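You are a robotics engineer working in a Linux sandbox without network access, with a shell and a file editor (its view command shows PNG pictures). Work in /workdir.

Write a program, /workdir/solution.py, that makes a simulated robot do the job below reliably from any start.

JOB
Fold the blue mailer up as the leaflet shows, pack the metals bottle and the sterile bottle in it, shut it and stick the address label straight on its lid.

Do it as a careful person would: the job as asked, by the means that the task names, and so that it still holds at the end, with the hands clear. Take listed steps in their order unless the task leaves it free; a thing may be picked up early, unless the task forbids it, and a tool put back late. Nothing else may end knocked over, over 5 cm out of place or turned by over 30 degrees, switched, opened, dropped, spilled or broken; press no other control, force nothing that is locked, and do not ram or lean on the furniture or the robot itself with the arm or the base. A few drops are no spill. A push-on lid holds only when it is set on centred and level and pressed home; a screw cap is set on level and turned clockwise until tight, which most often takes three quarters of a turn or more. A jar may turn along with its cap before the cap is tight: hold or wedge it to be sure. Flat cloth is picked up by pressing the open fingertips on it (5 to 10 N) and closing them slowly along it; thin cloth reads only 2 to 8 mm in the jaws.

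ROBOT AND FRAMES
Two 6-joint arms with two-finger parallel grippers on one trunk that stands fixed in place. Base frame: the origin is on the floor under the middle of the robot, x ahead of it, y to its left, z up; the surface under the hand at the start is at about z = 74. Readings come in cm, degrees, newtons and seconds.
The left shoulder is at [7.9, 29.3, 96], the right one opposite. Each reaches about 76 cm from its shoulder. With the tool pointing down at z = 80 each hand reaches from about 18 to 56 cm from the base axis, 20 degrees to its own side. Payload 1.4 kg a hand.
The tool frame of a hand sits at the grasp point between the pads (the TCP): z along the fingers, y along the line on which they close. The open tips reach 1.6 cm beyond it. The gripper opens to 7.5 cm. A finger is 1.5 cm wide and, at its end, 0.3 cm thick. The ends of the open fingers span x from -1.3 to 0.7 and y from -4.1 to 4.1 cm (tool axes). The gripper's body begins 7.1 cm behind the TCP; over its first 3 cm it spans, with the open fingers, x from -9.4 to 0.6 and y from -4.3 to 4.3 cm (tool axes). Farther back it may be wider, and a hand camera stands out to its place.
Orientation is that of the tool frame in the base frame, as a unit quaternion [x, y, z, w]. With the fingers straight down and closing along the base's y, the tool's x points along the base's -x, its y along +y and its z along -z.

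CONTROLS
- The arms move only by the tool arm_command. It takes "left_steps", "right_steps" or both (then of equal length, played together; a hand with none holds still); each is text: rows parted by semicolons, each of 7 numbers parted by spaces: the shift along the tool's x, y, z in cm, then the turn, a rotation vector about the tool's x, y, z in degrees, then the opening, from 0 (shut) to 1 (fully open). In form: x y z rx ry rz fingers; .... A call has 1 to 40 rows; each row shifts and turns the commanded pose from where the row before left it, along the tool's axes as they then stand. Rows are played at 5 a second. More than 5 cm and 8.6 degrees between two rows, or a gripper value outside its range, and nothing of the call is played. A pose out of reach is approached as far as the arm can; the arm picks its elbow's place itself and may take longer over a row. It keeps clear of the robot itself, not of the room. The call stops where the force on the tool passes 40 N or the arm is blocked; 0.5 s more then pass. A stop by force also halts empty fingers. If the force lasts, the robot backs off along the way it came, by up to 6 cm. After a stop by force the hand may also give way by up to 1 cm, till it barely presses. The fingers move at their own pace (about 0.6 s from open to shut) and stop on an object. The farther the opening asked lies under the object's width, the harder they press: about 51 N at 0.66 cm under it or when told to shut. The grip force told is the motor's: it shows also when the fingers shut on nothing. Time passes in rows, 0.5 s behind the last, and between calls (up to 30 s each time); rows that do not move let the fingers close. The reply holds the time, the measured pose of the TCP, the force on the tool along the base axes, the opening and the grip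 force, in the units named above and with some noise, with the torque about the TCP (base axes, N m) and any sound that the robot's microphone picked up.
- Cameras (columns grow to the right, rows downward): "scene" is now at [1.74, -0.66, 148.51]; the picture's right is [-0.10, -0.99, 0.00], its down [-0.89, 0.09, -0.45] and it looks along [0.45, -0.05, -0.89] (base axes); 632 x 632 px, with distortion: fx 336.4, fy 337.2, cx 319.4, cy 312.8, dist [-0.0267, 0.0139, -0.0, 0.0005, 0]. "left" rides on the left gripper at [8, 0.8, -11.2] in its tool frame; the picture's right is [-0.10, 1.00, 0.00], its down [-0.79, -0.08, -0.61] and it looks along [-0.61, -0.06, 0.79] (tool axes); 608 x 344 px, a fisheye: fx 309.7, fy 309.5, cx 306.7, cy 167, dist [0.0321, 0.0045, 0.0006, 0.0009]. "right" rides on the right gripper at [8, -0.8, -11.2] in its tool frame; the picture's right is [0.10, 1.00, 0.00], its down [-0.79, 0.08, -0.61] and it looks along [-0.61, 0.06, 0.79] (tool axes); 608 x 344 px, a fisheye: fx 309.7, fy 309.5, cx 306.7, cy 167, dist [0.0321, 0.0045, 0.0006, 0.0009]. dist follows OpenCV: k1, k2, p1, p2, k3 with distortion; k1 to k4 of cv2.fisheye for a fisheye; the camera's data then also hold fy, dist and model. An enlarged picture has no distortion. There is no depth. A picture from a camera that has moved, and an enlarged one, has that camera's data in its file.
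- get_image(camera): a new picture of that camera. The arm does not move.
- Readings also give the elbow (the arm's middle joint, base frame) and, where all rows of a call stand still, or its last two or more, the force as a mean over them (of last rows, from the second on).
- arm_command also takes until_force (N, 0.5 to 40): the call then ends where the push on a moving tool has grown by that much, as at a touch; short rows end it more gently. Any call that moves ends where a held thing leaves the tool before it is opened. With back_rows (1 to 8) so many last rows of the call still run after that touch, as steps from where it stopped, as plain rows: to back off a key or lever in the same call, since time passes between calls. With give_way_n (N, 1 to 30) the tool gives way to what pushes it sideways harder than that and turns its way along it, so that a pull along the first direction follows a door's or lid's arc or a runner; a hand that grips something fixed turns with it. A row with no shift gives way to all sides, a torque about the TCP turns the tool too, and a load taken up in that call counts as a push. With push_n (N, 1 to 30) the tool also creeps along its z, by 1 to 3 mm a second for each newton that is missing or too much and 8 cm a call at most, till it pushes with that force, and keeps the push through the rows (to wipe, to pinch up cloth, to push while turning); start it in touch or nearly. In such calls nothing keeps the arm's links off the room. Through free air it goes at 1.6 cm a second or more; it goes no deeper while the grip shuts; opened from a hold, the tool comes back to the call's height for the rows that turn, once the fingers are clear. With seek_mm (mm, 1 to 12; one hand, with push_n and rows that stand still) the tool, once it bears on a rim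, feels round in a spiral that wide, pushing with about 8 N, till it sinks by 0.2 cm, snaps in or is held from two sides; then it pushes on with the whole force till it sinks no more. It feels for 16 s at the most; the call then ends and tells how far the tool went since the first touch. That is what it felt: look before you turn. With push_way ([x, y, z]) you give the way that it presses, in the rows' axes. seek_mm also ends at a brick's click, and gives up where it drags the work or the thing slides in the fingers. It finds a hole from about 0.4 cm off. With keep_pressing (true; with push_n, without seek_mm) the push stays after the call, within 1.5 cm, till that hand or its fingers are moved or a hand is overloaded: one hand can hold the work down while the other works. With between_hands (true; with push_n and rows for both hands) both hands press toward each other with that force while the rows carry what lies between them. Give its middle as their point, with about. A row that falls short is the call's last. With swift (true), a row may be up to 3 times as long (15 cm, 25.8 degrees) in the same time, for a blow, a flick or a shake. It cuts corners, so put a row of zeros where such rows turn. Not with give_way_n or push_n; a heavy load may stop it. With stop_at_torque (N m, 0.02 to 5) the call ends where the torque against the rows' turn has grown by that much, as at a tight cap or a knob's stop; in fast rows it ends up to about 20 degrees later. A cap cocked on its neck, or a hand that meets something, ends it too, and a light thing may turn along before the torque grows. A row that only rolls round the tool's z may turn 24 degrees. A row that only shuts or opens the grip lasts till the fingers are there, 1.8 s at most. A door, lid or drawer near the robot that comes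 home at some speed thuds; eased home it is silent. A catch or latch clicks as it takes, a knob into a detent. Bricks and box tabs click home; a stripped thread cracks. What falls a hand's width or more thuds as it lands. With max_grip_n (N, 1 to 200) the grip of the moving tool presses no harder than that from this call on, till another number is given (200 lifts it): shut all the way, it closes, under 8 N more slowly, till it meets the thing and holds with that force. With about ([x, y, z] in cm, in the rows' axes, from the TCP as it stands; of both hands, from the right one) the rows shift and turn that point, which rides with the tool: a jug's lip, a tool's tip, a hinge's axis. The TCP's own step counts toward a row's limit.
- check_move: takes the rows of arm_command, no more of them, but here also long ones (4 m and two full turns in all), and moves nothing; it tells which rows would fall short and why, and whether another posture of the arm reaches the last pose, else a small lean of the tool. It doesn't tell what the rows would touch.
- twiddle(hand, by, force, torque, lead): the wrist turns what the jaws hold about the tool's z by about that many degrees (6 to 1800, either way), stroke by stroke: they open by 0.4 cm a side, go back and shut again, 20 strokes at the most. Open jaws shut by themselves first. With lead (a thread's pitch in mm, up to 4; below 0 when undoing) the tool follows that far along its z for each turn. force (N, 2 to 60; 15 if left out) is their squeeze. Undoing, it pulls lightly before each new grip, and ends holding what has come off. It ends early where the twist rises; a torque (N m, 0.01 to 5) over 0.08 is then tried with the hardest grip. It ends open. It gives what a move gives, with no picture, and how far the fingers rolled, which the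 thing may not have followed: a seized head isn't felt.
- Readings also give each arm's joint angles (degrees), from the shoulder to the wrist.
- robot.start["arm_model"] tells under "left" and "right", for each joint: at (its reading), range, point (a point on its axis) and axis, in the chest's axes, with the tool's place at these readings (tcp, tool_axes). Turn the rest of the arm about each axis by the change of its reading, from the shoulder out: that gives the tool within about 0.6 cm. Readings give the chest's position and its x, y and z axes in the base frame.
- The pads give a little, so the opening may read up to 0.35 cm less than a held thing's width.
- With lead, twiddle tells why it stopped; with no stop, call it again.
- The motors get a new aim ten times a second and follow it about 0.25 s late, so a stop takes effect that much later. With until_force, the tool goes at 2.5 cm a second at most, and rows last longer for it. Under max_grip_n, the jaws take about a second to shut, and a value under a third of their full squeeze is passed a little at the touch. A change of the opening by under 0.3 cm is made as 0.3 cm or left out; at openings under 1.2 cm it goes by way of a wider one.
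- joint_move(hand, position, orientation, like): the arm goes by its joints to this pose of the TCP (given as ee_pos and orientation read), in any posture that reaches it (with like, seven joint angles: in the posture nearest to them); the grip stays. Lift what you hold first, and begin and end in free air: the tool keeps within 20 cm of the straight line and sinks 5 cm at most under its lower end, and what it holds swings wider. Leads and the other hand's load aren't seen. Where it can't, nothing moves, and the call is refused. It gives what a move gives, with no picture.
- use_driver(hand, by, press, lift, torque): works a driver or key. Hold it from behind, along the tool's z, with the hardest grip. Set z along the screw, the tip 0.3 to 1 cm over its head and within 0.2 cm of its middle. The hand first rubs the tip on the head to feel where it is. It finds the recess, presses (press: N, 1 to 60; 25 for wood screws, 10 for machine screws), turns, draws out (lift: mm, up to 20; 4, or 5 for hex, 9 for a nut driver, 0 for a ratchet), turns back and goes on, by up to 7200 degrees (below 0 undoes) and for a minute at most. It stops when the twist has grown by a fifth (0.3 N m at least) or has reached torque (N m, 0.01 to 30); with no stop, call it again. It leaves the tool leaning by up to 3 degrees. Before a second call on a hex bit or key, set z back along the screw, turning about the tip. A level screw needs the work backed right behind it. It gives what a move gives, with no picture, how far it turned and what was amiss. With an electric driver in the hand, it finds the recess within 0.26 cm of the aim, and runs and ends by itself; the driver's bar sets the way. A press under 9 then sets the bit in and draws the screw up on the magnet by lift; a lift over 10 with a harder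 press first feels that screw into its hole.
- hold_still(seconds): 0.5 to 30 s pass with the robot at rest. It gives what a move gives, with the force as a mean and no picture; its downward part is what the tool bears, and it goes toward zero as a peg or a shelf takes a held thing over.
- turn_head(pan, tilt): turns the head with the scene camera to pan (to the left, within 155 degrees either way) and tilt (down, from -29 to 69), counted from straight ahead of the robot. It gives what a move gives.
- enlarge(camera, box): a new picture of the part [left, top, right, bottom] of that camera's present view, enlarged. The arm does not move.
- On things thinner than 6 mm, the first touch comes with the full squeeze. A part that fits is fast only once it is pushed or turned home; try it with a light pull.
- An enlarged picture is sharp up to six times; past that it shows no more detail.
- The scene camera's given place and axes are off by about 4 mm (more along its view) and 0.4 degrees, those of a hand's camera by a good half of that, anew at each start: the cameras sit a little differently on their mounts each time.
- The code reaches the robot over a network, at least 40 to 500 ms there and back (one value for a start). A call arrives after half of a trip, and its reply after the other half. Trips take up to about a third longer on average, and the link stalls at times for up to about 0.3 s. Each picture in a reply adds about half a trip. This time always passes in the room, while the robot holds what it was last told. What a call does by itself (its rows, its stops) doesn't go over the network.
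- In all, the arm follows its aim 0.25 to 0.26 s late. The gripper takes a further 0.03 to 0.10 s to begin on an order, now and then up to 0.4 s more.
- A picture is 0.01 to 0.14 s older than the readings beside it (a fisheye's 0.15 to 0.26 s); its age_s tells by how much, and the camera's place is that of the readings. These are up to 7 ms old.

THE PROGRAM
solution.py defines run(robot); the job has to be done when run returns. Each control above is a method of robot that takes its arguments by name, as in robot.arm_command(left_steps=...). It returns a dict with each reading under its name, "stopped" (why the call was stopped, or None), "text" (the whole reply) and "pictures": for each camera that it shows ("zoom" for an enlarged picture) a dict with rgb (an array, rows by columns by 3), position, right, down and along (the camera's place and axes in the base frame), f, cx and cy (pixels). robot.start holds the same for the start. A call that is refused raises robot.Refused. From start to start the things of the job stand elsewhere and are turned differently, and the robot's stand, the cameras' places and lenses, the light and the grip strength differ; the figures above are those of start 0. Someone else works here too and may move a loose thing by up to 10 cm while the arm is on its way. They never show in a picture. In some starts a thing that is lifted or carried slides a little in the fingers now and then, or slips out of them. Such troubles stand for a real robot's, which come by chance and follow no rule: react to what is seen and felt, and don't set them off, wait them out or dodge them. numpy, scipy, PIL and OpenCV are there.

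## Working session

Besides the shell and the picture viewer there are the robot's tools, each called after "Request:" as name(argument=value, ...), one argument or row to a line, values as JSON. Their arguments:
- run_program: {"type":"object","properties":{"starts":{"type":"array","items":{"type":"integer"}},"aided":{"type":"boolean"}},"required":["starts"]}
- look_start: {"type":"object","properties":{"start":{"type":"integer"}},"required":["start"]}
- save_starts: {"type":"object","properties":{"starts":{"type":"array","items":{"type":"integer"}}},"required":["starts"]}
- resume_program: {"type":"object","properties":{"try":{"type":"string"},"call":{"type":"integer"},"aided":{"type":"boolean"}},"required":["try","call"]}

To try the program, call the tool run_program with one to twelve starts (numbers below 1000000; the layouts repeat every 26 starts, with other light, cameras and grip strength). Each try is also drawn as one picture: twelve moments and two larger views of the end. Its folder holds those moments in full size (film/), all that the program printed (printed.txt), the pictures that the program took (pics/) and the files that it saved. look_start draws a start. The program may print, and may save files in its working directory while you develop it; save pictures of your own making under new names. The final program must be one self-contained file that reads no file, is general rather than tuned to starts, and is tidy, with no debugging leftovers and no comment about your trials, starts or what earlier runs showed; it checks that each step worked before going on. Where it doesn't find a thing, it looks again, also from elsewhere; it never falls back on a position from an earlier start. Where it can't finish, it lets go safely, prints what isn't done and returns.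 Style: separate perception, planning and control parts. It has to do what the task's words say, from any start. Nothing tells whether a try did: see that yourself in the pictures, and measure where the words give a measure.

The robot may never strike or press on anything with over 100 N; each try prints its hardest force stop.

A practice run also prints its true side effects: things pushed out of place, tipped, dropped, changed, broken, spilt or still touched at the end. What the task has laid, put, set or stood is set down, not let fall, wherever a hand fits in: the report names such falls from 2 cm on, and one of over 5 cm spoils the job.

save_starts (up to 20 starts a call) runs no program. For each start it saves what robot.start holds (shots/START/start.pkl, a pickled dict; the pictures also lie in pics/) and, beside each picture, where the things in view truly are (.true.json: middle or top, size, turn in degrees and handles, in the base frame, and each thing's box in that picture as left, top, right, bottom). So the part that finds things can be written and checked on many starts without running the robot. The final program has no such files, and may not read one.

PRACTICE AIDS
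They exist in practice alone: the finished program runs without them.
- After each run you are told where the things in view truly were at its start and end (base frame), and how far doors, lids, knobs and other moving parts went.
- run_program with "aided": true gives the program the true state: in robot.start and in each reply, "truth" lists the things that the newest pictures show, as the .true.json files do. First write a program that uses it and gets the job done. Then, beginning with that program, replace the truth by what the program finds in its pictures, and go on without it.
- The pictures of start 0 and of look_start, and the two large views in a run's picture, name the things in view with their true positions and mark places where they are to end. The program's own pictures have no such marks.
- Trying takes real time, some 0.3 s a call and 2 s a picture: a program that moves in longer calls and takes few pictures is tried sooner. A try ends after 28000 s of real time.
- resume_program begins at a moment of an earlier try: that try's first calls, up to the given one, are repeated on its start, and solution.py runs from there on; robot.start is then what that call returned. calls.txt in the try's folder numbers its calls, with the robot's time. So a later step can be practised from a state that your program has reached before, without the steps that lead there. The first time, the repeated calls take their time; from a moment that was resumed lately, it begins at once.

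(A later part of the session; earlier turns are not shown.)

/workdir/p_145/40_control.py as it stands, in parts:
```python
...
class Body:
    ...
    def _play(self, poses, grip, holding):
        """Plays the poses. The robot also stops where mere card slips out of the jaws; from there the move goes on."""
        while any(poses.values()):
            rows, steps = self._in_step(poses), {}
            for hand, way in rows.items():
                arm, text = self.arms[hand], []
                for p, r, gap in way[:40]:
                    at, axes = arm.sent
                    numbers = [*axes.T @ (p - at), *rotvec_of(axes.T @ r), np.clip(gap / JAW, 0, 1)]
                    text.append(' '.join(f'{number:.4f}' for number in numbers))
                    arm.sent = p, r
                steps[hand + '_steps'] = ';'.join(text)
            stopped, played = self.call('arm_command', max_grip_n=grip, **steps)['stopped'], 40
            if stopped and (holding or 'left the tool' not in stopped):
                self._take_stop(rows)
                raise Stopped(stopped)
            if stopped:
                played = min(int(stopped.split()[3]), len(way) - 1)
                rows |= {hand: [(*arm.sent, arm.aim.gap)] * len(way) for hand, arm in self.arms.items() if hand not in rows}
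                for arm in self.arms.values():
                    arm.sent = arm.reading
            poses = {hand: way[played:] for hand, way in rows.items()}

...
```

```bash
cd /workdir && cmp <(cat p/[0-9]*.py) solution.py && echo same && ls runs/145_start247 runs/145_start247/pics | head -30; wc -l runs/145_start247/calls.txt; tail -n 150 runs/145_start247/calls.txt | cut -c1-110 | awk '{printf "%s %s %s | ", $1,$2,$3} END{print ""}' | cut -c1-5000
```

```text
same
runs/145_start247:
calls.txt
film
film.png
pics
printed.txt
solution.py

runs/145_start247/pics:
000_left.json
000_left.png
000_right.json
000_right.png
000_scene.json
000_scene.png
005_scene.json
005_scene.png
006_scene.json
006_scene.png
011_scene.json
011_scene.png
012_zoom.json
012_zoom.png
013_zoom.json
013_zoom.png
014_zoom.json
014_zoom.png
015_zoom.json
015_zoom.png
019_left.json
645 runs/145_start247/calls.txt
496 1084.8 s | 497 1086.2 s | 498 1087.3 s | 499 1088.2 s | 500 1090.5 s | 501 1093.0 s | 502 1095.2 s | 503 1097.7 s | 504 1099.9 s | 505 1102.1 s | 506 1104.1 s | 507 1105.8 s | 508 1107.2 s | 509 1109.4 s | 510 1111.4 s | 511 1114.9 s | 512 1117.3 s | 513 1119.3 s | 514 1122.8 s | 515 1125.2 s | 516 1129.2 s | 517 1132.5 s | 518 1132.9 s | 519 1138.5 s | 520 1139.8 s | 521 1140.0 s | 522 1143.7 s | 523 1150.2 s | 524 1151.5 s | 525 1151.9 s | 526 1152.3 s | 527 1153.0 s | 528 1161.0 s | 529 1161.2 s | 530 1163.4 s | 531 1165.3 s | 532 1167.2 s | 533 1170.4 s | 534 1172.6 s | 535 1177.0 s | 536 1180.9 s | 537 1181.1 s | 538 1184.2 s | 539 1185.5 s | 540 1185.8 s | 541 1189.2 s | 542 1193.2 s | 543 1195.4 s | 544 1199.6 s | 545 1199.8 s | 546 1206.8 s | 547 1209.7 s | 548 1211.2 s | 549 1214.9 s | 550 1219.4 s | 551 1223.3 s | 552 1224.6 s | 553 1224.8 s | 554 1225.3 s | 555 1225.9 s |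 556 1226.5 s | 557 1230.6 s | 558 1231.8 s | 559 1232.1 s | 560 1235.7 s | 561 1239.5 s | 562 1241.7 s | 563 1245.8 s | 564 1246.2 s | 565 1252.3 s | 566 1255.3 s | 567 1256.9 s | 568 1260.5 s | 569 1264.5 s | 570 1265.8 s | 571 1266.0 s | 572 1266.5 s | 573 1267.1 s | 574 1267.7 s | 575 1275.0 s | 576 1276.3 s | 577 1276.5 s | 578 1284.4 s | 579 1284.6 s | 580 1286.6 s | 581 1289.6 s | 582 1292.0 s | 583 1294.4 s | 584 1296.1 s | 585 1300.1 s | 586 1304.8 s | 587 1308.2 s | 588 1308.5 s | 589 1312.9 s | 590 1314.2 s | 591 1314.4 s | 592 1321.2 s | 593 1321.4 s | 594 1323.9 s | 595 1326.0 s | 596 1327.7 s | 597 1329.4 s | 598 1331.2 s | 599 1334.0 s | 600 1338.5 s | 601 1338.8 s | 602 1343.8 s | 603 1345.1 s | 604 1345.4 s | 605 1352.5 s | 606 1352.8 s | 607 1355.4 s | 608 1357.4 s | 609 1359.1 s | 610 1360.8 s | 611 1362.6 s | 612 1365.2 s | 613 1369.5 s | 614 1369.7 s | 615 1374.5 s | 616 1375.8 s | 617 1376.1 s | 618 1383.3 s | 619 1383.6 s | 620 1386.1 s | 621 1388.1 s | 622 1389.8 s | 623 1391.5 s | 624 1393.3 s | 625 1395.9 s | 626 1400.1 s | 627 1400.4 s | 628 1405.1 s | 629 1406.3 s | 630 1406.6 s | 631 1414.9 s | 632 1415.2 s | 633 1417.7 s | 634 1419.6 s | 635 1421.3 s | 636 1423.1 s | 637 1424.9 s | 638 1427.4 s | 639 1431.6 s | 640 1431.8 s | 641 1436.4 s | 642 1437.7 s | 643 1437.9 s | 644 1441.9 s | 645 1447.7 s | 
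```

View /workdir/runs/145_start247/film.png

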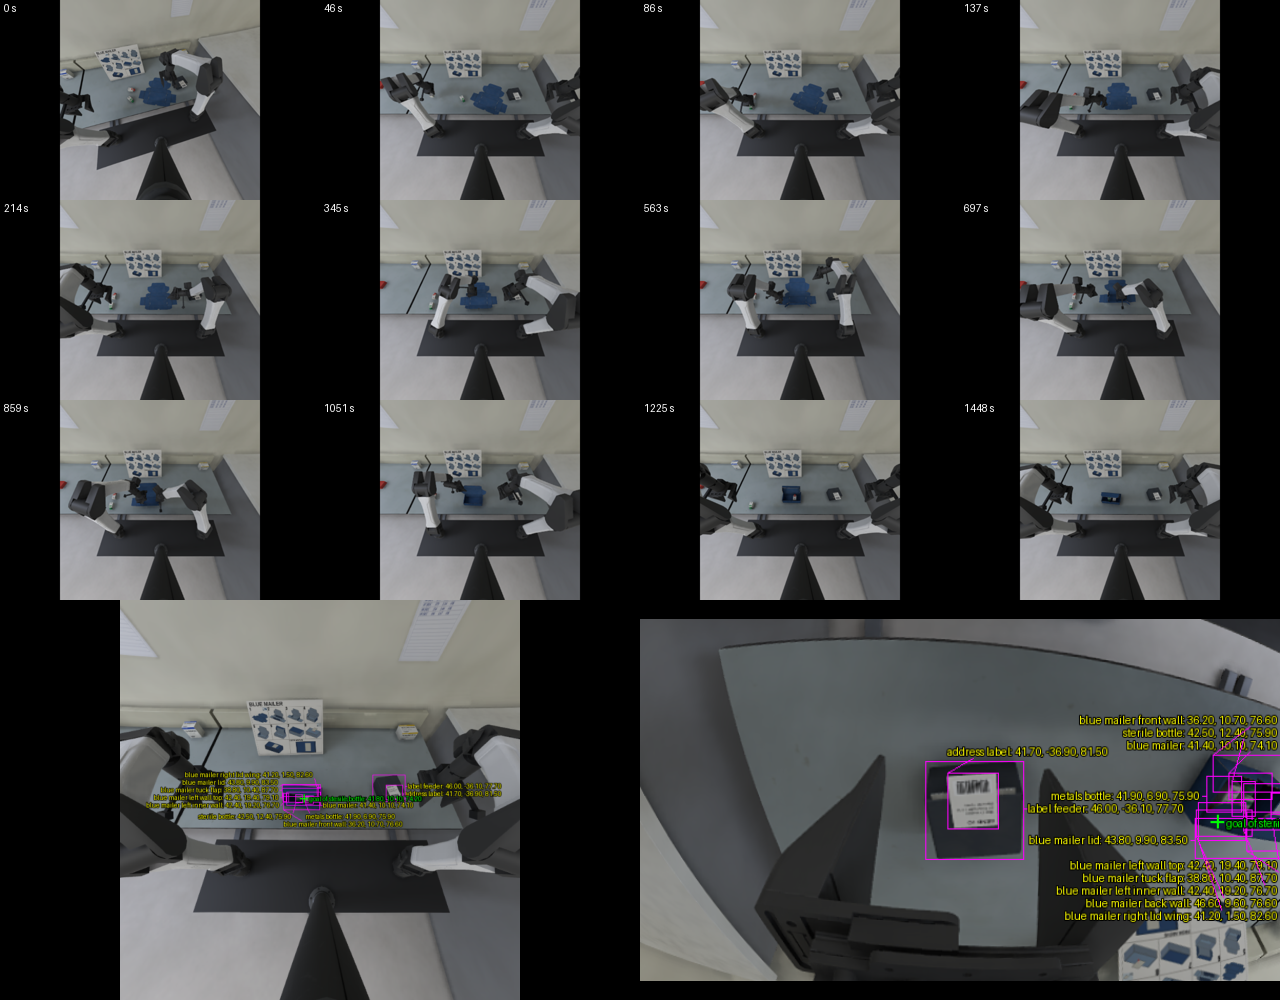

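```bash
cd /workdir && sed -n '545,645p' runs/145_start247/calls.txt | cut -c1-60 | awk '{$2="";$3=""; printf "%s |", substr($0,1,26)} END{print ""}' | sed 's/arm_command/A/g' | cut -c1-2500; ls runs/145_start247/pics/*.png | tail -n 24 | xargs -n1 basename | tr '\n' ' '
python - <<'E'
import glob,cv2,numpy as np
fs=[f for f in sorted(glob.glob('runs/145_start247/pics/*.png')) if int(f.split('/')[-1][:3])>=555 and 'scene' not in f]
ims=[]
for f in fs[:20]:
    im=cv2.imread(f); h,w=im.shape[:2]; s=min(320/w,260/h); im=cv2.resize(im,None,fx=s,fy=s,interpolation=cv2.INTER_AREA); c=np.zeros((260,320,3),np.uint8); c[:im.shape[0],:im.shape[1]]=np.clip(im*1.5,0,255); cv2.putText(c,f.split('/')[-1][:-4],(3,14),0,.5,(0,255,255),1); ims.append(c)
while len(ims)%5: ims.append(0*ims[0])
cv2.imwrite('v.png',np.vstack([np.hstack(ims[i:i+5]) for i in range(0,len(ims),5)]))
E
```

```text
545   enlarge |546   A |547   A |548   A |549   A |550   A |551   A |552   turn_head |553   get_image |554   enlarge |555   enlarge |556   enlarge |557   A |558   hold_still |559   get_image |560   A |561   A |562   A |563   A |564   enlarge |565   A |566   A |567   A |568   A |569   A |570   turn_head |571   get_image |572   enlarge |573   enlarge |574   enlarge |575   A |576   hold_still |577   get_image |578   A |579   enlarge |580   A |581   A |582   A |583   A |584   A |585   A |586   A |587   A |588   enlarge |589   A |590   hold_still |591   get_image |592   A |593   enlarge |594   A |595   A |596   A |597   A |598   A |599   A |600   A |601   enlarge |602   A |603   hold_still |604   get_image |605   A |606   enlarge |607   A |608   A |609   A |610   A |611   A |612   A |613   A |614   enlarge |615   A |616   hold_still |617   get_image |618   A |619   enlarge |620   A |621   A |622   A |623   A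 |624   A |625   A |626   A |627   enlarge |628   A |629   hold_still |630   get_image |631   A |632   enlarge |633   A |634   A |635   A |636   A |637   A |638   A |639   A |640   enlarge |641   A |642   hold_still |643   get_image |644   A |645   A |
612_zoom.png 613_zoom.png 616_left.png 621_zoom.png 628_scene.png 629_zoom.png 630_zoom.png 631_zoom.png 634_right.png 636_zoom.png 645_zoom.png 648_right.png 650_zoom.png 659_zoom.png 662_right.png 664_zoom.png 672_zoom.png 675_right.png 677_zoom.png 685_zoom.png 689_right.png 691_zoom.png 699_zoom.png 702_right.png 
```

View /workdir/v.png

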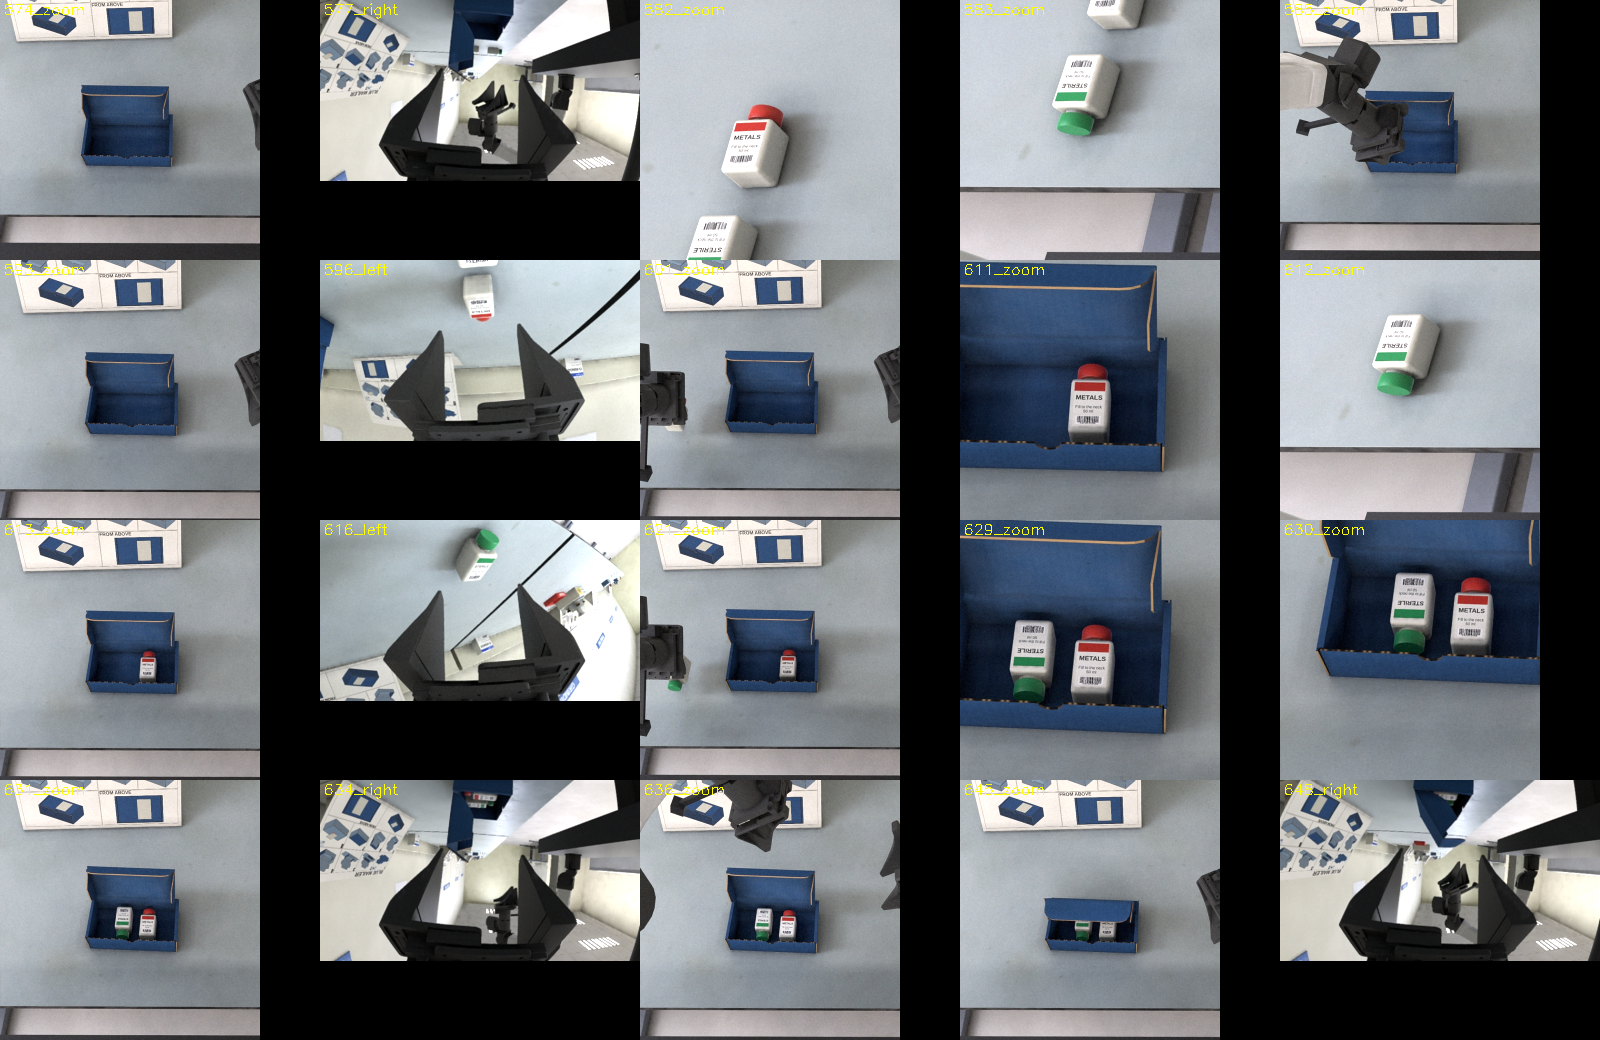

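```bash
cd /workdir && sed -n '578,615p' runs/145_start247/calls.txt | cut -c1-150
python - <<'E'
import glob,cv2,numpy as np
fs=[f for f in sorted(glob.glob('runs/145_start247/pics/*.png')) if int(f.split('/')[-1][:3])>=645 and 'scene' not in f]
ims=[]
for f in fs[:9]:
    im=cv2.imread(f); h,w=im.shape[:2]; s=min(520/w,400/h); im=cv2.resize(im,None,fx=s,fy=s,interpolation=cv2.INTER_AREA); c=np.zeros((400,520,3),np.uint8); c[:im.shape[0],:im.shape[1]]=np.clip(im*1.5,0,255); cv2.putText(c,f.split('/')[-1][:-4],(3,14),0,.5,(0,255,255),1); ims.append(c)
cv2.imwrite('v.png',np.vstack([np.hstack(ims[i:i+3]) for i in range(0,len(ims),3)]))
E
grep -n "class Shutting" -A 78 p/30_planning.py
```

```text
578 1284.4 s arm_command
579 1284.6 s enlarge
580 1286.6 s arm_command
581 1289.6 s arm_command
582 1292.0 s arm_command
583 1294.4 s arm_command
584 1296.1 s arm_command
585 1300.1 s arm_command
586 1304.8 s arm_command
587 1308.2 s arm_command
588 1308.5 s enlarge
589 1312.9 s arm_command
590 1314.2 s hold_still
591 1314.4 s get_image
592 1321.2 s arm_command
593 1321.4 s enlarge
594 1323.9 s arm_command
595 1326.0 s arm_command
596 1327.7 s arm_command
597 1329.4 s arm_command
598 1331.2 s arm_command
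599 1334.0 s arm_command
600 1338.5 s arm_command
601 1338.8 s enlarge
602 1343.8 s arm_command
603 1345.1 s hold_still
604 1345.4 s get_image
605 1352.5 s arm_command
606 1352.8 s enlarge
607 1355.4 s arm_command
608 1357.4 s arm_command
609 1359.1 s arm_command
610 1360.8 s arm_command
611 1362.6 s arm_command
612 1365.2 s arm_command
613 1369.5 s arm_command
614 1369.7 s enlarge
615 1374.5 s arm_command
585:class Shutting:
586-    """The fingertips straddle the tuck flap's crease, lead the flap in behind the front wall and press the lid home."""
587-
588-    ALONG = 4.3
589-    LEAN = 30
590-
591-    def __init__(self, mailer, hand):
592-        self.mailer, self.hand, self.u = mailer, hand, -SIDE[hand] * self.ALONG
593-        self.lid, self.tuck = mailer.angles['lid'] + mailer.angles['back'] - 90, min(66, mailer.angles['tuck'])
594-
595-    def _state(self, lid, tuck):
596-        return self.mailer.folded({'lid': lid + 90 - self.mailer.angles['back'], 'tuck': tuck})
597-
598-    def _straddling(self, lid, tuck, front_off=0.0, rear_off=0.0, share=0.0):
599-        """The fingers are so far off the tuck flap and the lid; the hand gives a share of the push that bends the flap."""
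600-        state = self._state(lid, tuck)
601-        front, normal = state.on('tuck', self.u, 23.4, -0.2 - front_off), state.normal('lid')
602-        levers = [np.cross(X, front - state.on(name, *PANELS[name][1]))[1:] for name in ('lid', 'tuck')]
603-        torques = [crease_torque(name, state.angles[name], self.mailer.angles[name]) for name in ('lid', 'tuck')]
604-        back, up = np.linalg.solve(levers, torques)
605-        tilt = max(np.interp(lid, (0, 45), (20, 10)), lid - 42)
606-        rear = state.on('lid', self.u, 17, -0.2 - rear_off)
607-        gap = np.clip((rear - front) @ normal / (rot(X, tilt) @ Y @ normal), 2.5, 5.5)
608-        return by_finger(self.mailer, front, attitude(self.hand, self.LEAN, tilt, 90), gap, -Y, (0, share * back, up))
609-
610-    def bending(self):
611-        """With the jaws close about the tuck flap's crease, the fingers have the lever to bend the lid for the first time."""
612-        def aim(lid, off=0.0, load=0.0):
613-            state = self._state(lid, self.tuck + 8 * load)
614-            push = load * np.array([0, -np.interp(lid, (0, 25), (1, 0)), -np.interp(lid, (0, 25, 60), (4.5, 3, 1.5))])
615-            return by_finger(self.mailer, state.on('tuck', 0, 22.3, -0.3 - off), attitude(self.hand, self.LEAN, 0, 90), 3, -Y, push)
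616-
617-        forth = [aim(lid, 0, 1) for lid in np.linspace(self.lid + 4, 64, 8)]
618-        back = [aim(52, 0, 0.5), aim(40), aim(30, 1), aim(30, 1).but(5 * Z)]
619-        return [aim(self.lid, 1.5).but(4 * Z), aim(self.lid, 1.5)], forth, back
620-
621-    def approach(self):
622-        near = self._straddling(self.lid, self.tuck, 2, 1)
623-        return [near.but(3 * Z), near]
624-
625-    def leading(self):
626-        """Stretches of aims: the front finger bends the tuck flap, the jaws take it and the lid as a wedge and bring it down.
627-
628-        The bend is begun with the lid low, where its spring holds against the finger; it rises for the flap to pass the wall.
629-        """
630-        lid, tuck = self.lid, self.tuck
631-        keys = np.array([(lid, tuck, 0, 1, 1), (max(20, lid + 2), tuck + 6, 0, 1, 1), (max(54, lid + 2), tuck + 12, 0, 1, 1),
632-                         (56, 82, 0, 1, 0.9), (48, 100, 0, 0.5, 0.8), (49, 120, 0, 0, 0.5),
633-                         (57, 120, 0, 0, 0.1), (65, 120, 0, 0, 0), (73, 120, 0, 0, 0)])
634-        return [[self._straddling(*key) for key in np.linspace(a, b, 4)[1:]] for a, b in zip(keys, keys[1:])]
635-
636-    def pressing(self):
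637-        """The rear finger stays on the lid while the front one lets the tuck flap go."""
638-        keys = [(74, 13, 3.8, 2.5), (78, 3, 5.5, 4), (85, 2, 7.5, 6), (90, 0, 7.5, 7), (91, 0, 7.5, 10)]
639-        return [by_finger(self.mailer, self._state(lid, 90).on('lid', self.u, 17.3, -0.3), attitude(self.hand, self.LEAN, tilt, 90),
640-                          gap, Y, -down * Z) for lid, tilt, gap, down in keys]
641-
642-    def needs(self):
643-        other = OTHER[self.hand]
644-        stop = backstop(self.mailer, other)
645-        return {self.hand: self.approach() + [aims[-1] for aims in self.leading()[1::2]] + self.pressing()[-1:],
646-                other: [stop, *shifted(self.mailer, other, stop, [(5, 2, 2)])]}
647-
648-
649-# ---- Bottles and label ----
650-
651-def bottle_grip(bottle, hand, lean, end=0.0, askew=0.0, tilt=0.0):
652-    """Open jaws about a lying bottle, leaning toward one of its ends; they may be askew and tilted across it."""
653-    axes = rot(Z, end + askew) @ rot(Y, tilt) @ attitude(hand, 0, lean)
654-    return bottle.aim(np.array([0, 0.3 if end else -0.7, 2.1 + 2.5 * abs(sin(tilt))]) + TIP * axes[:, 2], axes, 7.0)
655-
656-
657-class Carry:
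658-    """How a hand takes a bottle to a goal: the grip, and the way as shifts from the goal, each with the hand's least lean."""
659-
660-    def __init__(self, hand, grip, goal, way):
661-        self.hand, self.grip, self.goal, self.way = hand, grip, goal, way
662-
663-    def taking(self, bottle):
```

View /workdir/v.png

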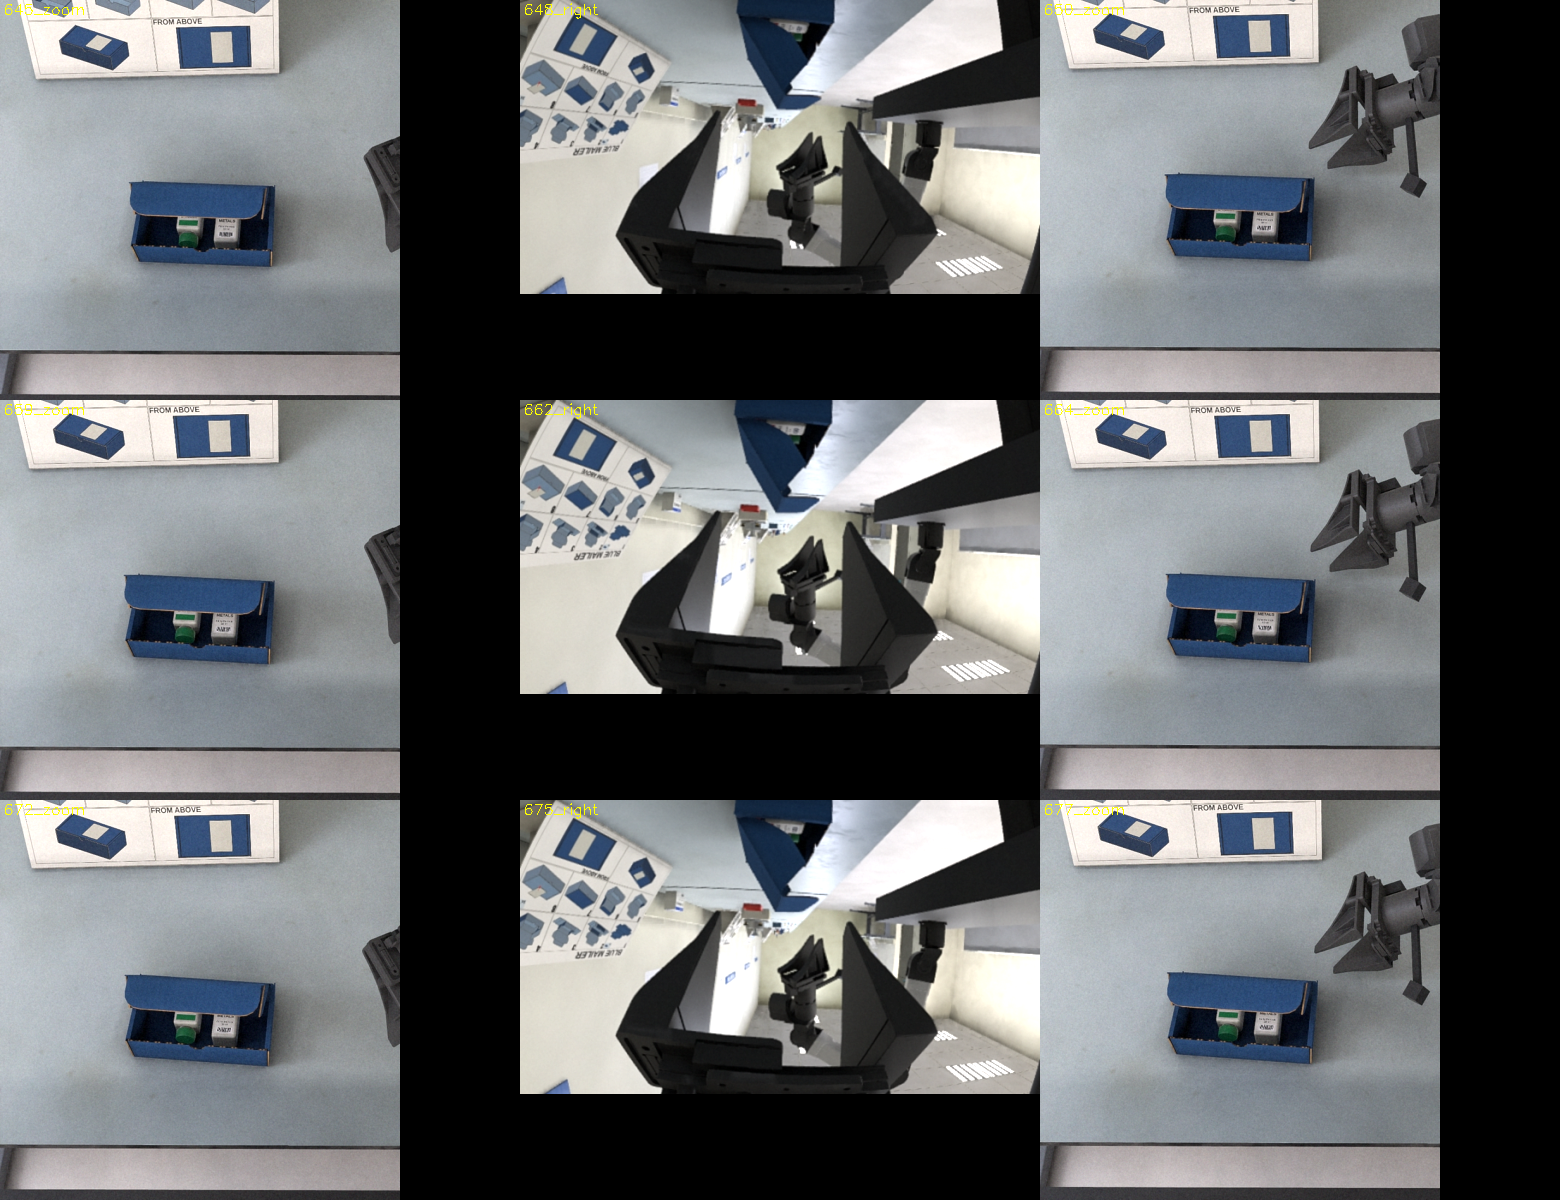

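```bash
cd /workdir && grep -n "def backstop" -B3 -A12 p/30_planning.py; grep -n "BACKSTOP_APPROACH =\|MOST_LEAD" p/*.py; grep -h "STOP" runs/1[2-4]*/log.txt | sed 's/STOP [0-9]*//; s/[0-9.]\+/N/g' | sort | uniq -c | sort -rn | head; cat > solution.py <<'E'
def run(robot):
    r = robot.start
    print(r.get('stopped'))
    print(r['text'][:1500])
    r = robot.get_image(camera='scene')
    r = robot.get_image(camera='right')
    r = robot.enlarge(camera='scene', box=[220, 220, 420, 420])
E
```

```text
577-BACKSTOP_APPROACH = [(8, 3, 3), (0, 1, 1.2), (0, 0, 1)]
578-
579-
580:def backstop(mailer, hand):
581-    """Open jaws flat against the back wall, with the lower fingertip standing on the table."""
582-    return by_finger(mailer, (SIDE[hand] * 3.5, 6.0, 0.25), attitude(hand, 60), 5, -Z)
583-
584-
585-class Shutting:
586-    """The fingertips straddle the tuck flap's crease, lead the flap in behind the front wall and press the lid home."""
587-
588-    ALONG = 4.3
589-    LEAN = 30
590-
591-    def __init__(self, mailer, hand):
592-        self.mailer, self.hand, self.u = mailer, hand, -SIDE[hand] * self.ALONG
p/10_geometry.py:257:    MOST_LEAD = 11.0
p/10_geometry.py:323:        return (self.MOST_LEAD - 1) / np.linalg.norm(jac[:3] @ (torque / self.STIFFNESS))
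p/30_planning.py:577:BACKSTOP_APPROACH = [(8, 3, 3), (0, 1, 1.2), (0, 0, 1)]
p/40_control.py:68:            command = self.goal + lead / max(1, np.linalg.norm(jac[:3] @ np.radians(lead)) / Chain.MOST_LEAD)
     41    stopped in row N (left hand): the held thing left the tool; the commanded pose is now the measured one
     38    stopped in row N (right hand): the held thing left the tool; the commanded pose is now the measured one
     17    stopped in row N (left hand): the arm was blocked; the commanded pose is now the measured one
      6    stopped in row N (right hand): the arm was blocked; the commanded pose is now the measured one
      6    stopped in row N (left hand): the force on the tool passed its limit at N N (the readings are from after the 
      5    stopped in row N (left hand): the force on the tool passed its limit at N N (the readings are from after the
      4    stopped in row N (right hand): the arm was blocked (hand on something outside); the commanded pose is now the 
      3    stopped in row N (right hand): the force on the tool passed its limit at N N (the readings are from after th
      2    stopped in row N (right hand): the force on the tool passed its limit at N N (the readings are from after the
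      1    stopped in row N (left hand): the arm was blocked (hand on something outside); the commanded pose is now the m
```

Request:
resume_program(
  try="145_start247",
  call=596,
  aided=true,
)

```text
start 247: the program ran to its end; ended at 1329 s after 3 calls; force stops 0; side effects: none; picture: runs/146_start247/film.png
truly, at the start (base frame, cm): blue mailer middle [38.0, -8.0, 74.1], turned -113.0 degrees; metals bottle middle [52.8, 17.8, 75.7], turned 162.0 degrees; blue mailer inside top [38.4, -8.1, 74.2], turned -113.0 degrees; sterile bottle middle [41.1, 19.8, 75.7], turned 123.0 degrees; address label middle [41.7, -36.9, 81.5], turned -80.0 degrees; blue mailer right outer wall middle [33.2, -19.1, 74.1], turned to 0.0 degrees (shut 90.0, open 0.0); blue mailer right wall top middle [32.2, -21.6, 74.1], turned to 0.0 degrees (shut 90.0, open 0.0); blue mailer right back ear middle [40.4, -21.7, 74.1], turned to 0.0 degrees (shut 90.0, open 0.0); blue mailer right inner wall middle [31.1, -24.1, 74.1], turned to 0.0 degrees (shut 90.0, open 0.0); blue mailer right front ear middle [26.4, -15.6, 74.1], turned to -0.0 degrees (shut 90.0, open 0.0); blue mailer back wall middle [45.2, -11.1, 74.1], turned to -0.0 degrees (shut 90.0, open 0.0); blue mailer front wall middle [30.9, -4.9, 74.1], turned to 0.0 degrees (shut 90.0, open 0.0); blue mailer right lid wing middle [48.2, -23.9, 74.1], turned to 0.0 degrees (shut 90.0, open 0.0); blue mailer lid middle [52.3, -14.1, 74.1], turned to -0.0 degrees (shut 90.0, open 0.0); label feeder middle [46.0, -36.1, 77.7], turned -80.0 degrees; blue mailer left outer wall middle [42.8, 3.1, 74.1], turned to 0.0 degrees (shut 90.0, open 0.0)
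truly, at the end (base frame, cm): blue mailer middle [42.6, 9.9, 74.1], turned -93.0 degrees; metals bottle middle [42.8, 6.8, 75.9], turned -93.0 degrees; blue mailer inside top [43.0, 9.8, 74.2], turned -93.0 degrees; sterile bottle middle [43.2, 12.3, 75.9], turned 88.0 degrees; address label middle [41.7, -36.9, 81.5], turned -80.0 degrees; blue mailer back wall middle [47.9, 9.6, 76.6], turned to 91.3 degrees (shut 90.0, open 0.0); blue mailer right back ear middle [45.0, 0.4, 76.4], turned to 89.5 degrees (shut 90.0, open 0.0); blue mailer lid middle [44.9, 9.7, 83.4], turned to 32.5 degrees (shut 90.0, open 0.0); blue mailer right inner wall middle [42.1, 0.8, 76.7], turned to 93.4 degrees (shut 90.0, open 0.0); blue mailer right outer wall middle [42.1, 0.3, 76.6], turned to 89.5 degrees (shut 90.0, open 0.0); blue mailer right wall top middle [42.1, 0.5, 79.1], turned to 85.8 degrees (shut 90.0, open 0.0); blue mailer right lid wing middle [42.8, 1.3, 82.6], turned to 96.7 degrees (shut 90.0, open 0.0); blue mailer right front ear middle [39.1, 0.7, 76.4], turned to 89.5 degrees (shut 90.0, open 0.0); blue mailer front wall middle [37.3, 10.2, 76.6], turned to 90.4 degrees (shut 90.0, open 0.0); blue mailer left back ear middle [46.1, 19.0, 76.4], turned to 89.5 degrees (shut 90.0, open 0.0); blue mailer left inner wall middle [43.1, 18.9, 76.7], turned to 90.1 degrees (shut 90.0, open 0.0)
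truly, parts that move: blue mailer right outer wall turns from 90 (shut) to 0 (open) degrees: 0 at the start, -0.1 to 90.6 on the way, 89.5 at the end; blue mailer right wall top turns from 90 (shut) to 0 (open) degrees: 0 at the start, 0 to 87.7 on the way, 85.8 at the end; blue mailer right back ear turns from 90 (shut) to 0 (open) degrees: 0 at the start, -30.7 to 149.2 on the way, 89.5 at the end; blue mailer right inner wall turns from 90 (shut) to 0 (open) degrees: 0 at the start, 0 to 125.5 on the way, 93.4 at the end; blue mailer right front ear turns from 90 (shut) to 0 (open) degrees: -0 at the start, -73.4 to 154.9 on the way, 89.5 at the end; blue mailer back wall turns from 90 (shut) to 0 (open) degrees: -0 at the start, -0.1 to 154.6 on the way, 91.3 at the end; blue mailer front wall turns from 90 (shut) to 0 (open) degrees: 0 at the start, 0 to 163.1 on the way, 90.4 at the end; blue mailer right lid wing turns from 90 (shut) to 0 (open) degrees: 0 at the start, 0 to 172 on the way, 96.7 at the end
stopped in row 2 (right hand): the arm was blocked (hand on something outside); the commanded pose is now the measured one
time: 1327.7
left_ee_pos: [33.18, 36.51, 92.68]
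left_orientation: [0.289, 0.936, -0.151, 0.133]
left_wrist_force: [0.0, -0.4, -0.6]
left_wrist_torque: [-0.02, -0.02, -0.01]
left_opening: 3.0
left_finger_force: 0.1
left_joint angles: [-20.2, 6.4, 0.0, 109.6, 62.2, 66.9, -54.1]
left_elbow: [10.71, 31.72, 122.21]
right_ee_pos: [49.3, 6.86, 76.46]
right_orientation: [-0.005, 0.875, 0.483, 0.019]
right_wrist_force: [0.5, -1.8, 0.8]
right_wrist_torque: [-0.04, -0.02, -0.02]
right_opening: 5.16
right_finger_force: 0.0
right_joint angles: [25.7, 69.9, 0.0, 66.5, 7.3, 41.4, 41.8]
right_elbow: [30.09, -18.4, 105.1]
right joints allow a turn about the tool's z of: [70.0, -160.0]
chest position: [-0.01, 0.0, 96.0]
chest axes: [[1.0, 0.0, 0.0001], [0.0, 1.0, 0.0], [-0.0001, 0.0, 1.0]]
head pan, tilt: [0.1, 61.9]
stops so far: 1
stopped in row 2 (right hand): the arm was blocked (hand on something outside); the commanded pose is now the measured one
```

```bash
cd /workdir && cp p_145/*.py p/ && cat p/[0-9]*.py > solution.py; for f in $(grep -l "was blocked" runs/1[2-4]*/log.txt); do grep -n "was blocked" $f | while IFS=: read n rest; do echo "$f $(echo $rest | cut -c1-62) $(sed -n "$((n+1)),$((n+6))p" $f | grep -m1 '^  !' | cut -c1-28) $(sed -n "$((n+1)),$((n+3))p" $f | grep -m1 -o 'push \[[^]]*\]')"; done; done | sed 's/runs\///; s/\/log.txt//'; sed -n 250,330p p/10_geometry.py
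```

```text
120_start1 STOP 187 stopped in row 22 (right hand): the arm was blocked;   push [  0.   0. -24.]
120_start1 STOP 255 stopped in row 5 (left hand): the arm was blocked (ha   !slide#247-255: stopped in push [  0.7  -5.  -10. ]
120_start1 !slide#247-255: stopped in row 5 (left hand): the arm was bloc   !make_room#247-255: stoppe push [0. 0. 0.]
120_start1 !make_room#247-255: stopped in row 5 (left hand): the arm was   push [0. 0. 0.]
120_start9 STOP 253 stopped in row 22 (left hand): the arm was blocked; t  push [  0.   0. -24.]
120_start9 STOP 831 stopped in row 7 (right hand): the arm was blocked (h   !pin#827-831: stopped in r push [  0.   0. -16.]
120_start9 !pin#827-831: stopped in row 7 (right hand): the arm was block   !shut#827-831: stopped in  push [0. 0. 0.]
120_start9 !shut#827-831: stopped in row 7 (right hand): the arm was bloc  push [0. 0. 0.]
120_start9 STOP 843 stopped in row 7 (right hand): the arm was blocked (h   !pin#839-843: stopped in r push [  0.   0. -16.]
120_start9 !pin#839-843: stopped in row 7 (right hand): the arm was block   !shut#839-843: stopped in  push [0. 0. 0.]
120_start9 !shut#839-843: stopped in row 7 (right hand): the arm was bloc  push [0. 0. 0.]
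124_start11 STOP 161 stopped in row 22 (left hand): the arm was blocked; t  push [  0.   0. -24.]
124_start24 STOP 212 stopped in row 22 (left hand): the arm was blocked; t  push [  0.   0. -24.]
124_start6 STOP 176 stopped in row 22 (left hand): the arm was blocked; t  push [  0.   0. -24.]
127_start109 STOP 141 stopped in row 5 (right hand): the arm was blocked (h   !slide#133-141: stopped in push [ -0.2   5.  -10. ]
127_start109 !slide#133-141: stopped in row 5 (right hand): the arm was blo   !make_room#133-141: stoppe push [0. 0. 0.]
127_start109 !make_room#133-141: stopped in row 5 (right hand): the arm was  push [0. 0. 0.]
127_start112 STOP 158 stopped in row 22 (left hand): the arm was blocked; t  push [  0.   0. -24.]
127_start114 STOP 178 stopped in row 22 (left hand): the arm was blocked; t  push [  0.   0. -24.]
130_start125 STOP 166 stopped in row 22 (right hand): the arm was blocked;   push [  0.   0. -24.]
130_start126 STOP 149 stopped in row 22 (left hand): the arm was blocked; t  push [  0.   0. -24.]
130_start127 STOP 156 stopped in row 21 (left hand): the arm was blocked; t  push [  0.   0. -24.]
132_start209 STOP 291 stopped in row 22 (left hand): the arm was blocked; t  push [  0.   0. -24.]
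132_start214 STOP 165 stopped in row 22 (left hand): the arm was blocked; t  push [  0.   0. -24.]
132_start216 STOP 150 stopped in row 22 (right hand): the arm was blocked;   push [  0.   0. -24.]
138_start209 STOP 747 stopped in row 6 (right hand): the arm was blocked (h   !pin#743-747: stopped in r 
138_start209 !pin#743-747: stopped in row 6 (right hand): the arm was block   !shut#743-747: stopped in  
138_start209 !shut#743-747: stopped in row 6 (right hand): the arm was bloc  
141_start229 STOP 155 stopped in row 22 (right hand): the arm was blocked;   push [  0.   0. -24.]
144_start232 STOP 166 stopped in row 22 (left hand): the arm was blocked; t  push [  0.   0. -24.]
144_start234 STOP 178 stopped in row 22 (right hand): the arm was blocked;   push [  0.   0. -24.]
144_start235 STOP 237 stopped in row 22 (left hand): the arm was blocked; t  push [  0.   0. -24.]
144_start236 STOP 160 stopped in row 22 (left hand): the arm was blocked; t  push [  0.   0. -24.]
144_start239 STOP 200 stopped in row 22 (left hand): the arm was blocked; t  push [  0.   0. -24.]
144_start240 STOP 177 stopped in row 21 (left hand): the arm was blocked; t  push [  0.   0. -24.]
144_start241 STOP 151 stopped in row 22 (left hand): the arm was blocked; t  push [  0.   0. -24.]
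144_start242 STOP 168 stopped in row 22 (left hand): the arm was blocked; t  push [  0.   0. -24.]
144_start243 STOP 173 stopped in row 21 (right hand): the arm was blocked;   push [  0.   0. -24.]


class Chain:
    """Kinematics of one arm, from the arm model that the robot gives."""

    USED = [0, 1, 3, 4, 5, 6]
    STIFFNESS = np.array([80, 80, 80, 10, 10, 10.0])
    MOST_LEAD = 11.0

    def __init__(self, start, hand):
        model = start['arm_model'][hand]
        chest, origin = np.array(start['chest axes']).T, np.array(start['chest position'])
        self.q0 = np.array(model['at'])[self.USED]
        self.limits = np.array(model['range'])[self.USED]
        self.points = np.array(model['point'])[self.USED] @ chest.T + origin
        self.axes = np.array([unit(chest @ axis) for axis in np.array(model['axis'])[self.USED]])
        self.p0 = chest @ np.array(model['tcp']) + origin
        self.r0 = Rotation.from_matrix(chest @ np.array(model['tool_axes']).T).as_matrix()
        self.skew = np.array([np.cross(np.eye(3), axis) for axis in self.axes])
        self.skew2 = self.skew @ self.skew
        wrist = self.points[5] + self.axes[5] * ((self.points[4] - self.points[5]) @ self.axes[5])
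        self.wrist = self.r0.T @ (wrist - self.p0)

    def links(self, q):
        """The TCP, the tool's axes, and a point and the axis of each joint."""
        a = np.radians(q - self.q0)[:, None, None]
        turns = np.eye(3) + np.sin(a) * self.skew + (1 - np.cos(a)) * self.skew2
        r, t, points, axes = np.eye(3), np.zeros(3), np.empty((6, 3)), np.empty((6, 3))
        for i in range(6):
            points[i], axes[i] = r @ self.points[i] + t, r @ self.axes[i]
            r = r @ turns[i]
            t = points[i] - r @ self.points[i]
        return r @ self.p0 + t, r @ self.r0, points, axes

    def pose(self, q):
        return self.links(q)[:2]

    def jacobian(self, q):
        p, r, points, axes = self.links(q)
        return p, r, np.vstack([np.cross(axes, p - points).T, axes.T])

    def closed_form(self, p, r):
        """Elbow-up joint angles for a pose, and how many degrees they keep from the nearest limit."""
        pts, ax = self.points, self.axes
        wrist0 = self.p0 + self.r0 @ self.wrist
        wrist = p + r @ self.wrist
        d = np.zeros(6)
        d[0] = angle_about(ax[0], wrist0 - pts[0], wrist - pts[0])
        back = rot(ax[0], -d[0])
        wrist, r = pts[0] + back @ (wrist - pts[0]), back @ r
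        link0, link = wrist0 - pts[3], unit(r[:, 2] - ax[1] * (r[:, 2] @ ax[1]))
        pitch = angle_about(ax[1], link0, link)
        reach = wrist - link * np.linalg.norm(link0) - pts[1]
        upper, fore = pts[2] - pts[1], pts[3] - pts[2]
        a, b = np.linalg.norm(upper), np.linalg.norm(fore)
        bend = (reach @ reach - a * a - b * b) / (2 * a * b)
        bend0 = angle_about(ax[1], upper, fore)
        elbow = np.copysign(np.degrees(np.arccos(np.clip(bend, -1, 1))), bend0) - bend0
        d[1] = angle_about(ax[1], upper + rot(ax[1], elbow) @ fore, reach)
        d[2] = elbow * np.sign(ax[2] @ ax[1])
        d[3] = wrap(pitch - d[1] - elbow) * np.sign(ax[3] @ ax[1])
        r = rot(ax[1], -pitch) @ r
        d[4] = angle_about(ax[4], self.r0[:, 2], r[:, 2])
        d[5] = angle_about(ax[5], self.r0[:, 0], rot(ax[4], -d[4]) @ r[:, 0])
        middle = self.limits.mean(1)
        q = middle + wrap(self.q0 + d - middle)
        spare = np.minimum(q - self.limits[:, 0], self.limits[:, 1] - q).min()
        return q, min(spare, (0.95 - bend) * 100)

    def most_press(self, aim):
        """The hardest press at an aim; for more the command would lead so far that the arm counts as blocked."""
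        _, axes, jac = self.jacobian(self.closed_form(aim.tcp, aim.axes)[0])
        torque = jac.T @ np.r_[Z, np.cross(TIP * axes[:, 2], Z)] / 100
        return (self.MOST_LEAD - 1) / np.linalg.norm(jac[:3] @ (torque / self.STIFFNESS))

    def load(self, q):
        """Roughly the torque (N m) that the arm's weight puts on each joint."""
        p, r, points, axes = self.links(q)
        masses = [(1, 1.4, points[1:3].mean(0)), (2, 1.0, points[2:4].mean(0)), (3, .45, points[4]),
                  (4, .4, points[5]), (5, .7, p + r @ np.array([-4, 0, -9.0]))]
        torque = np.zeros(6)
```

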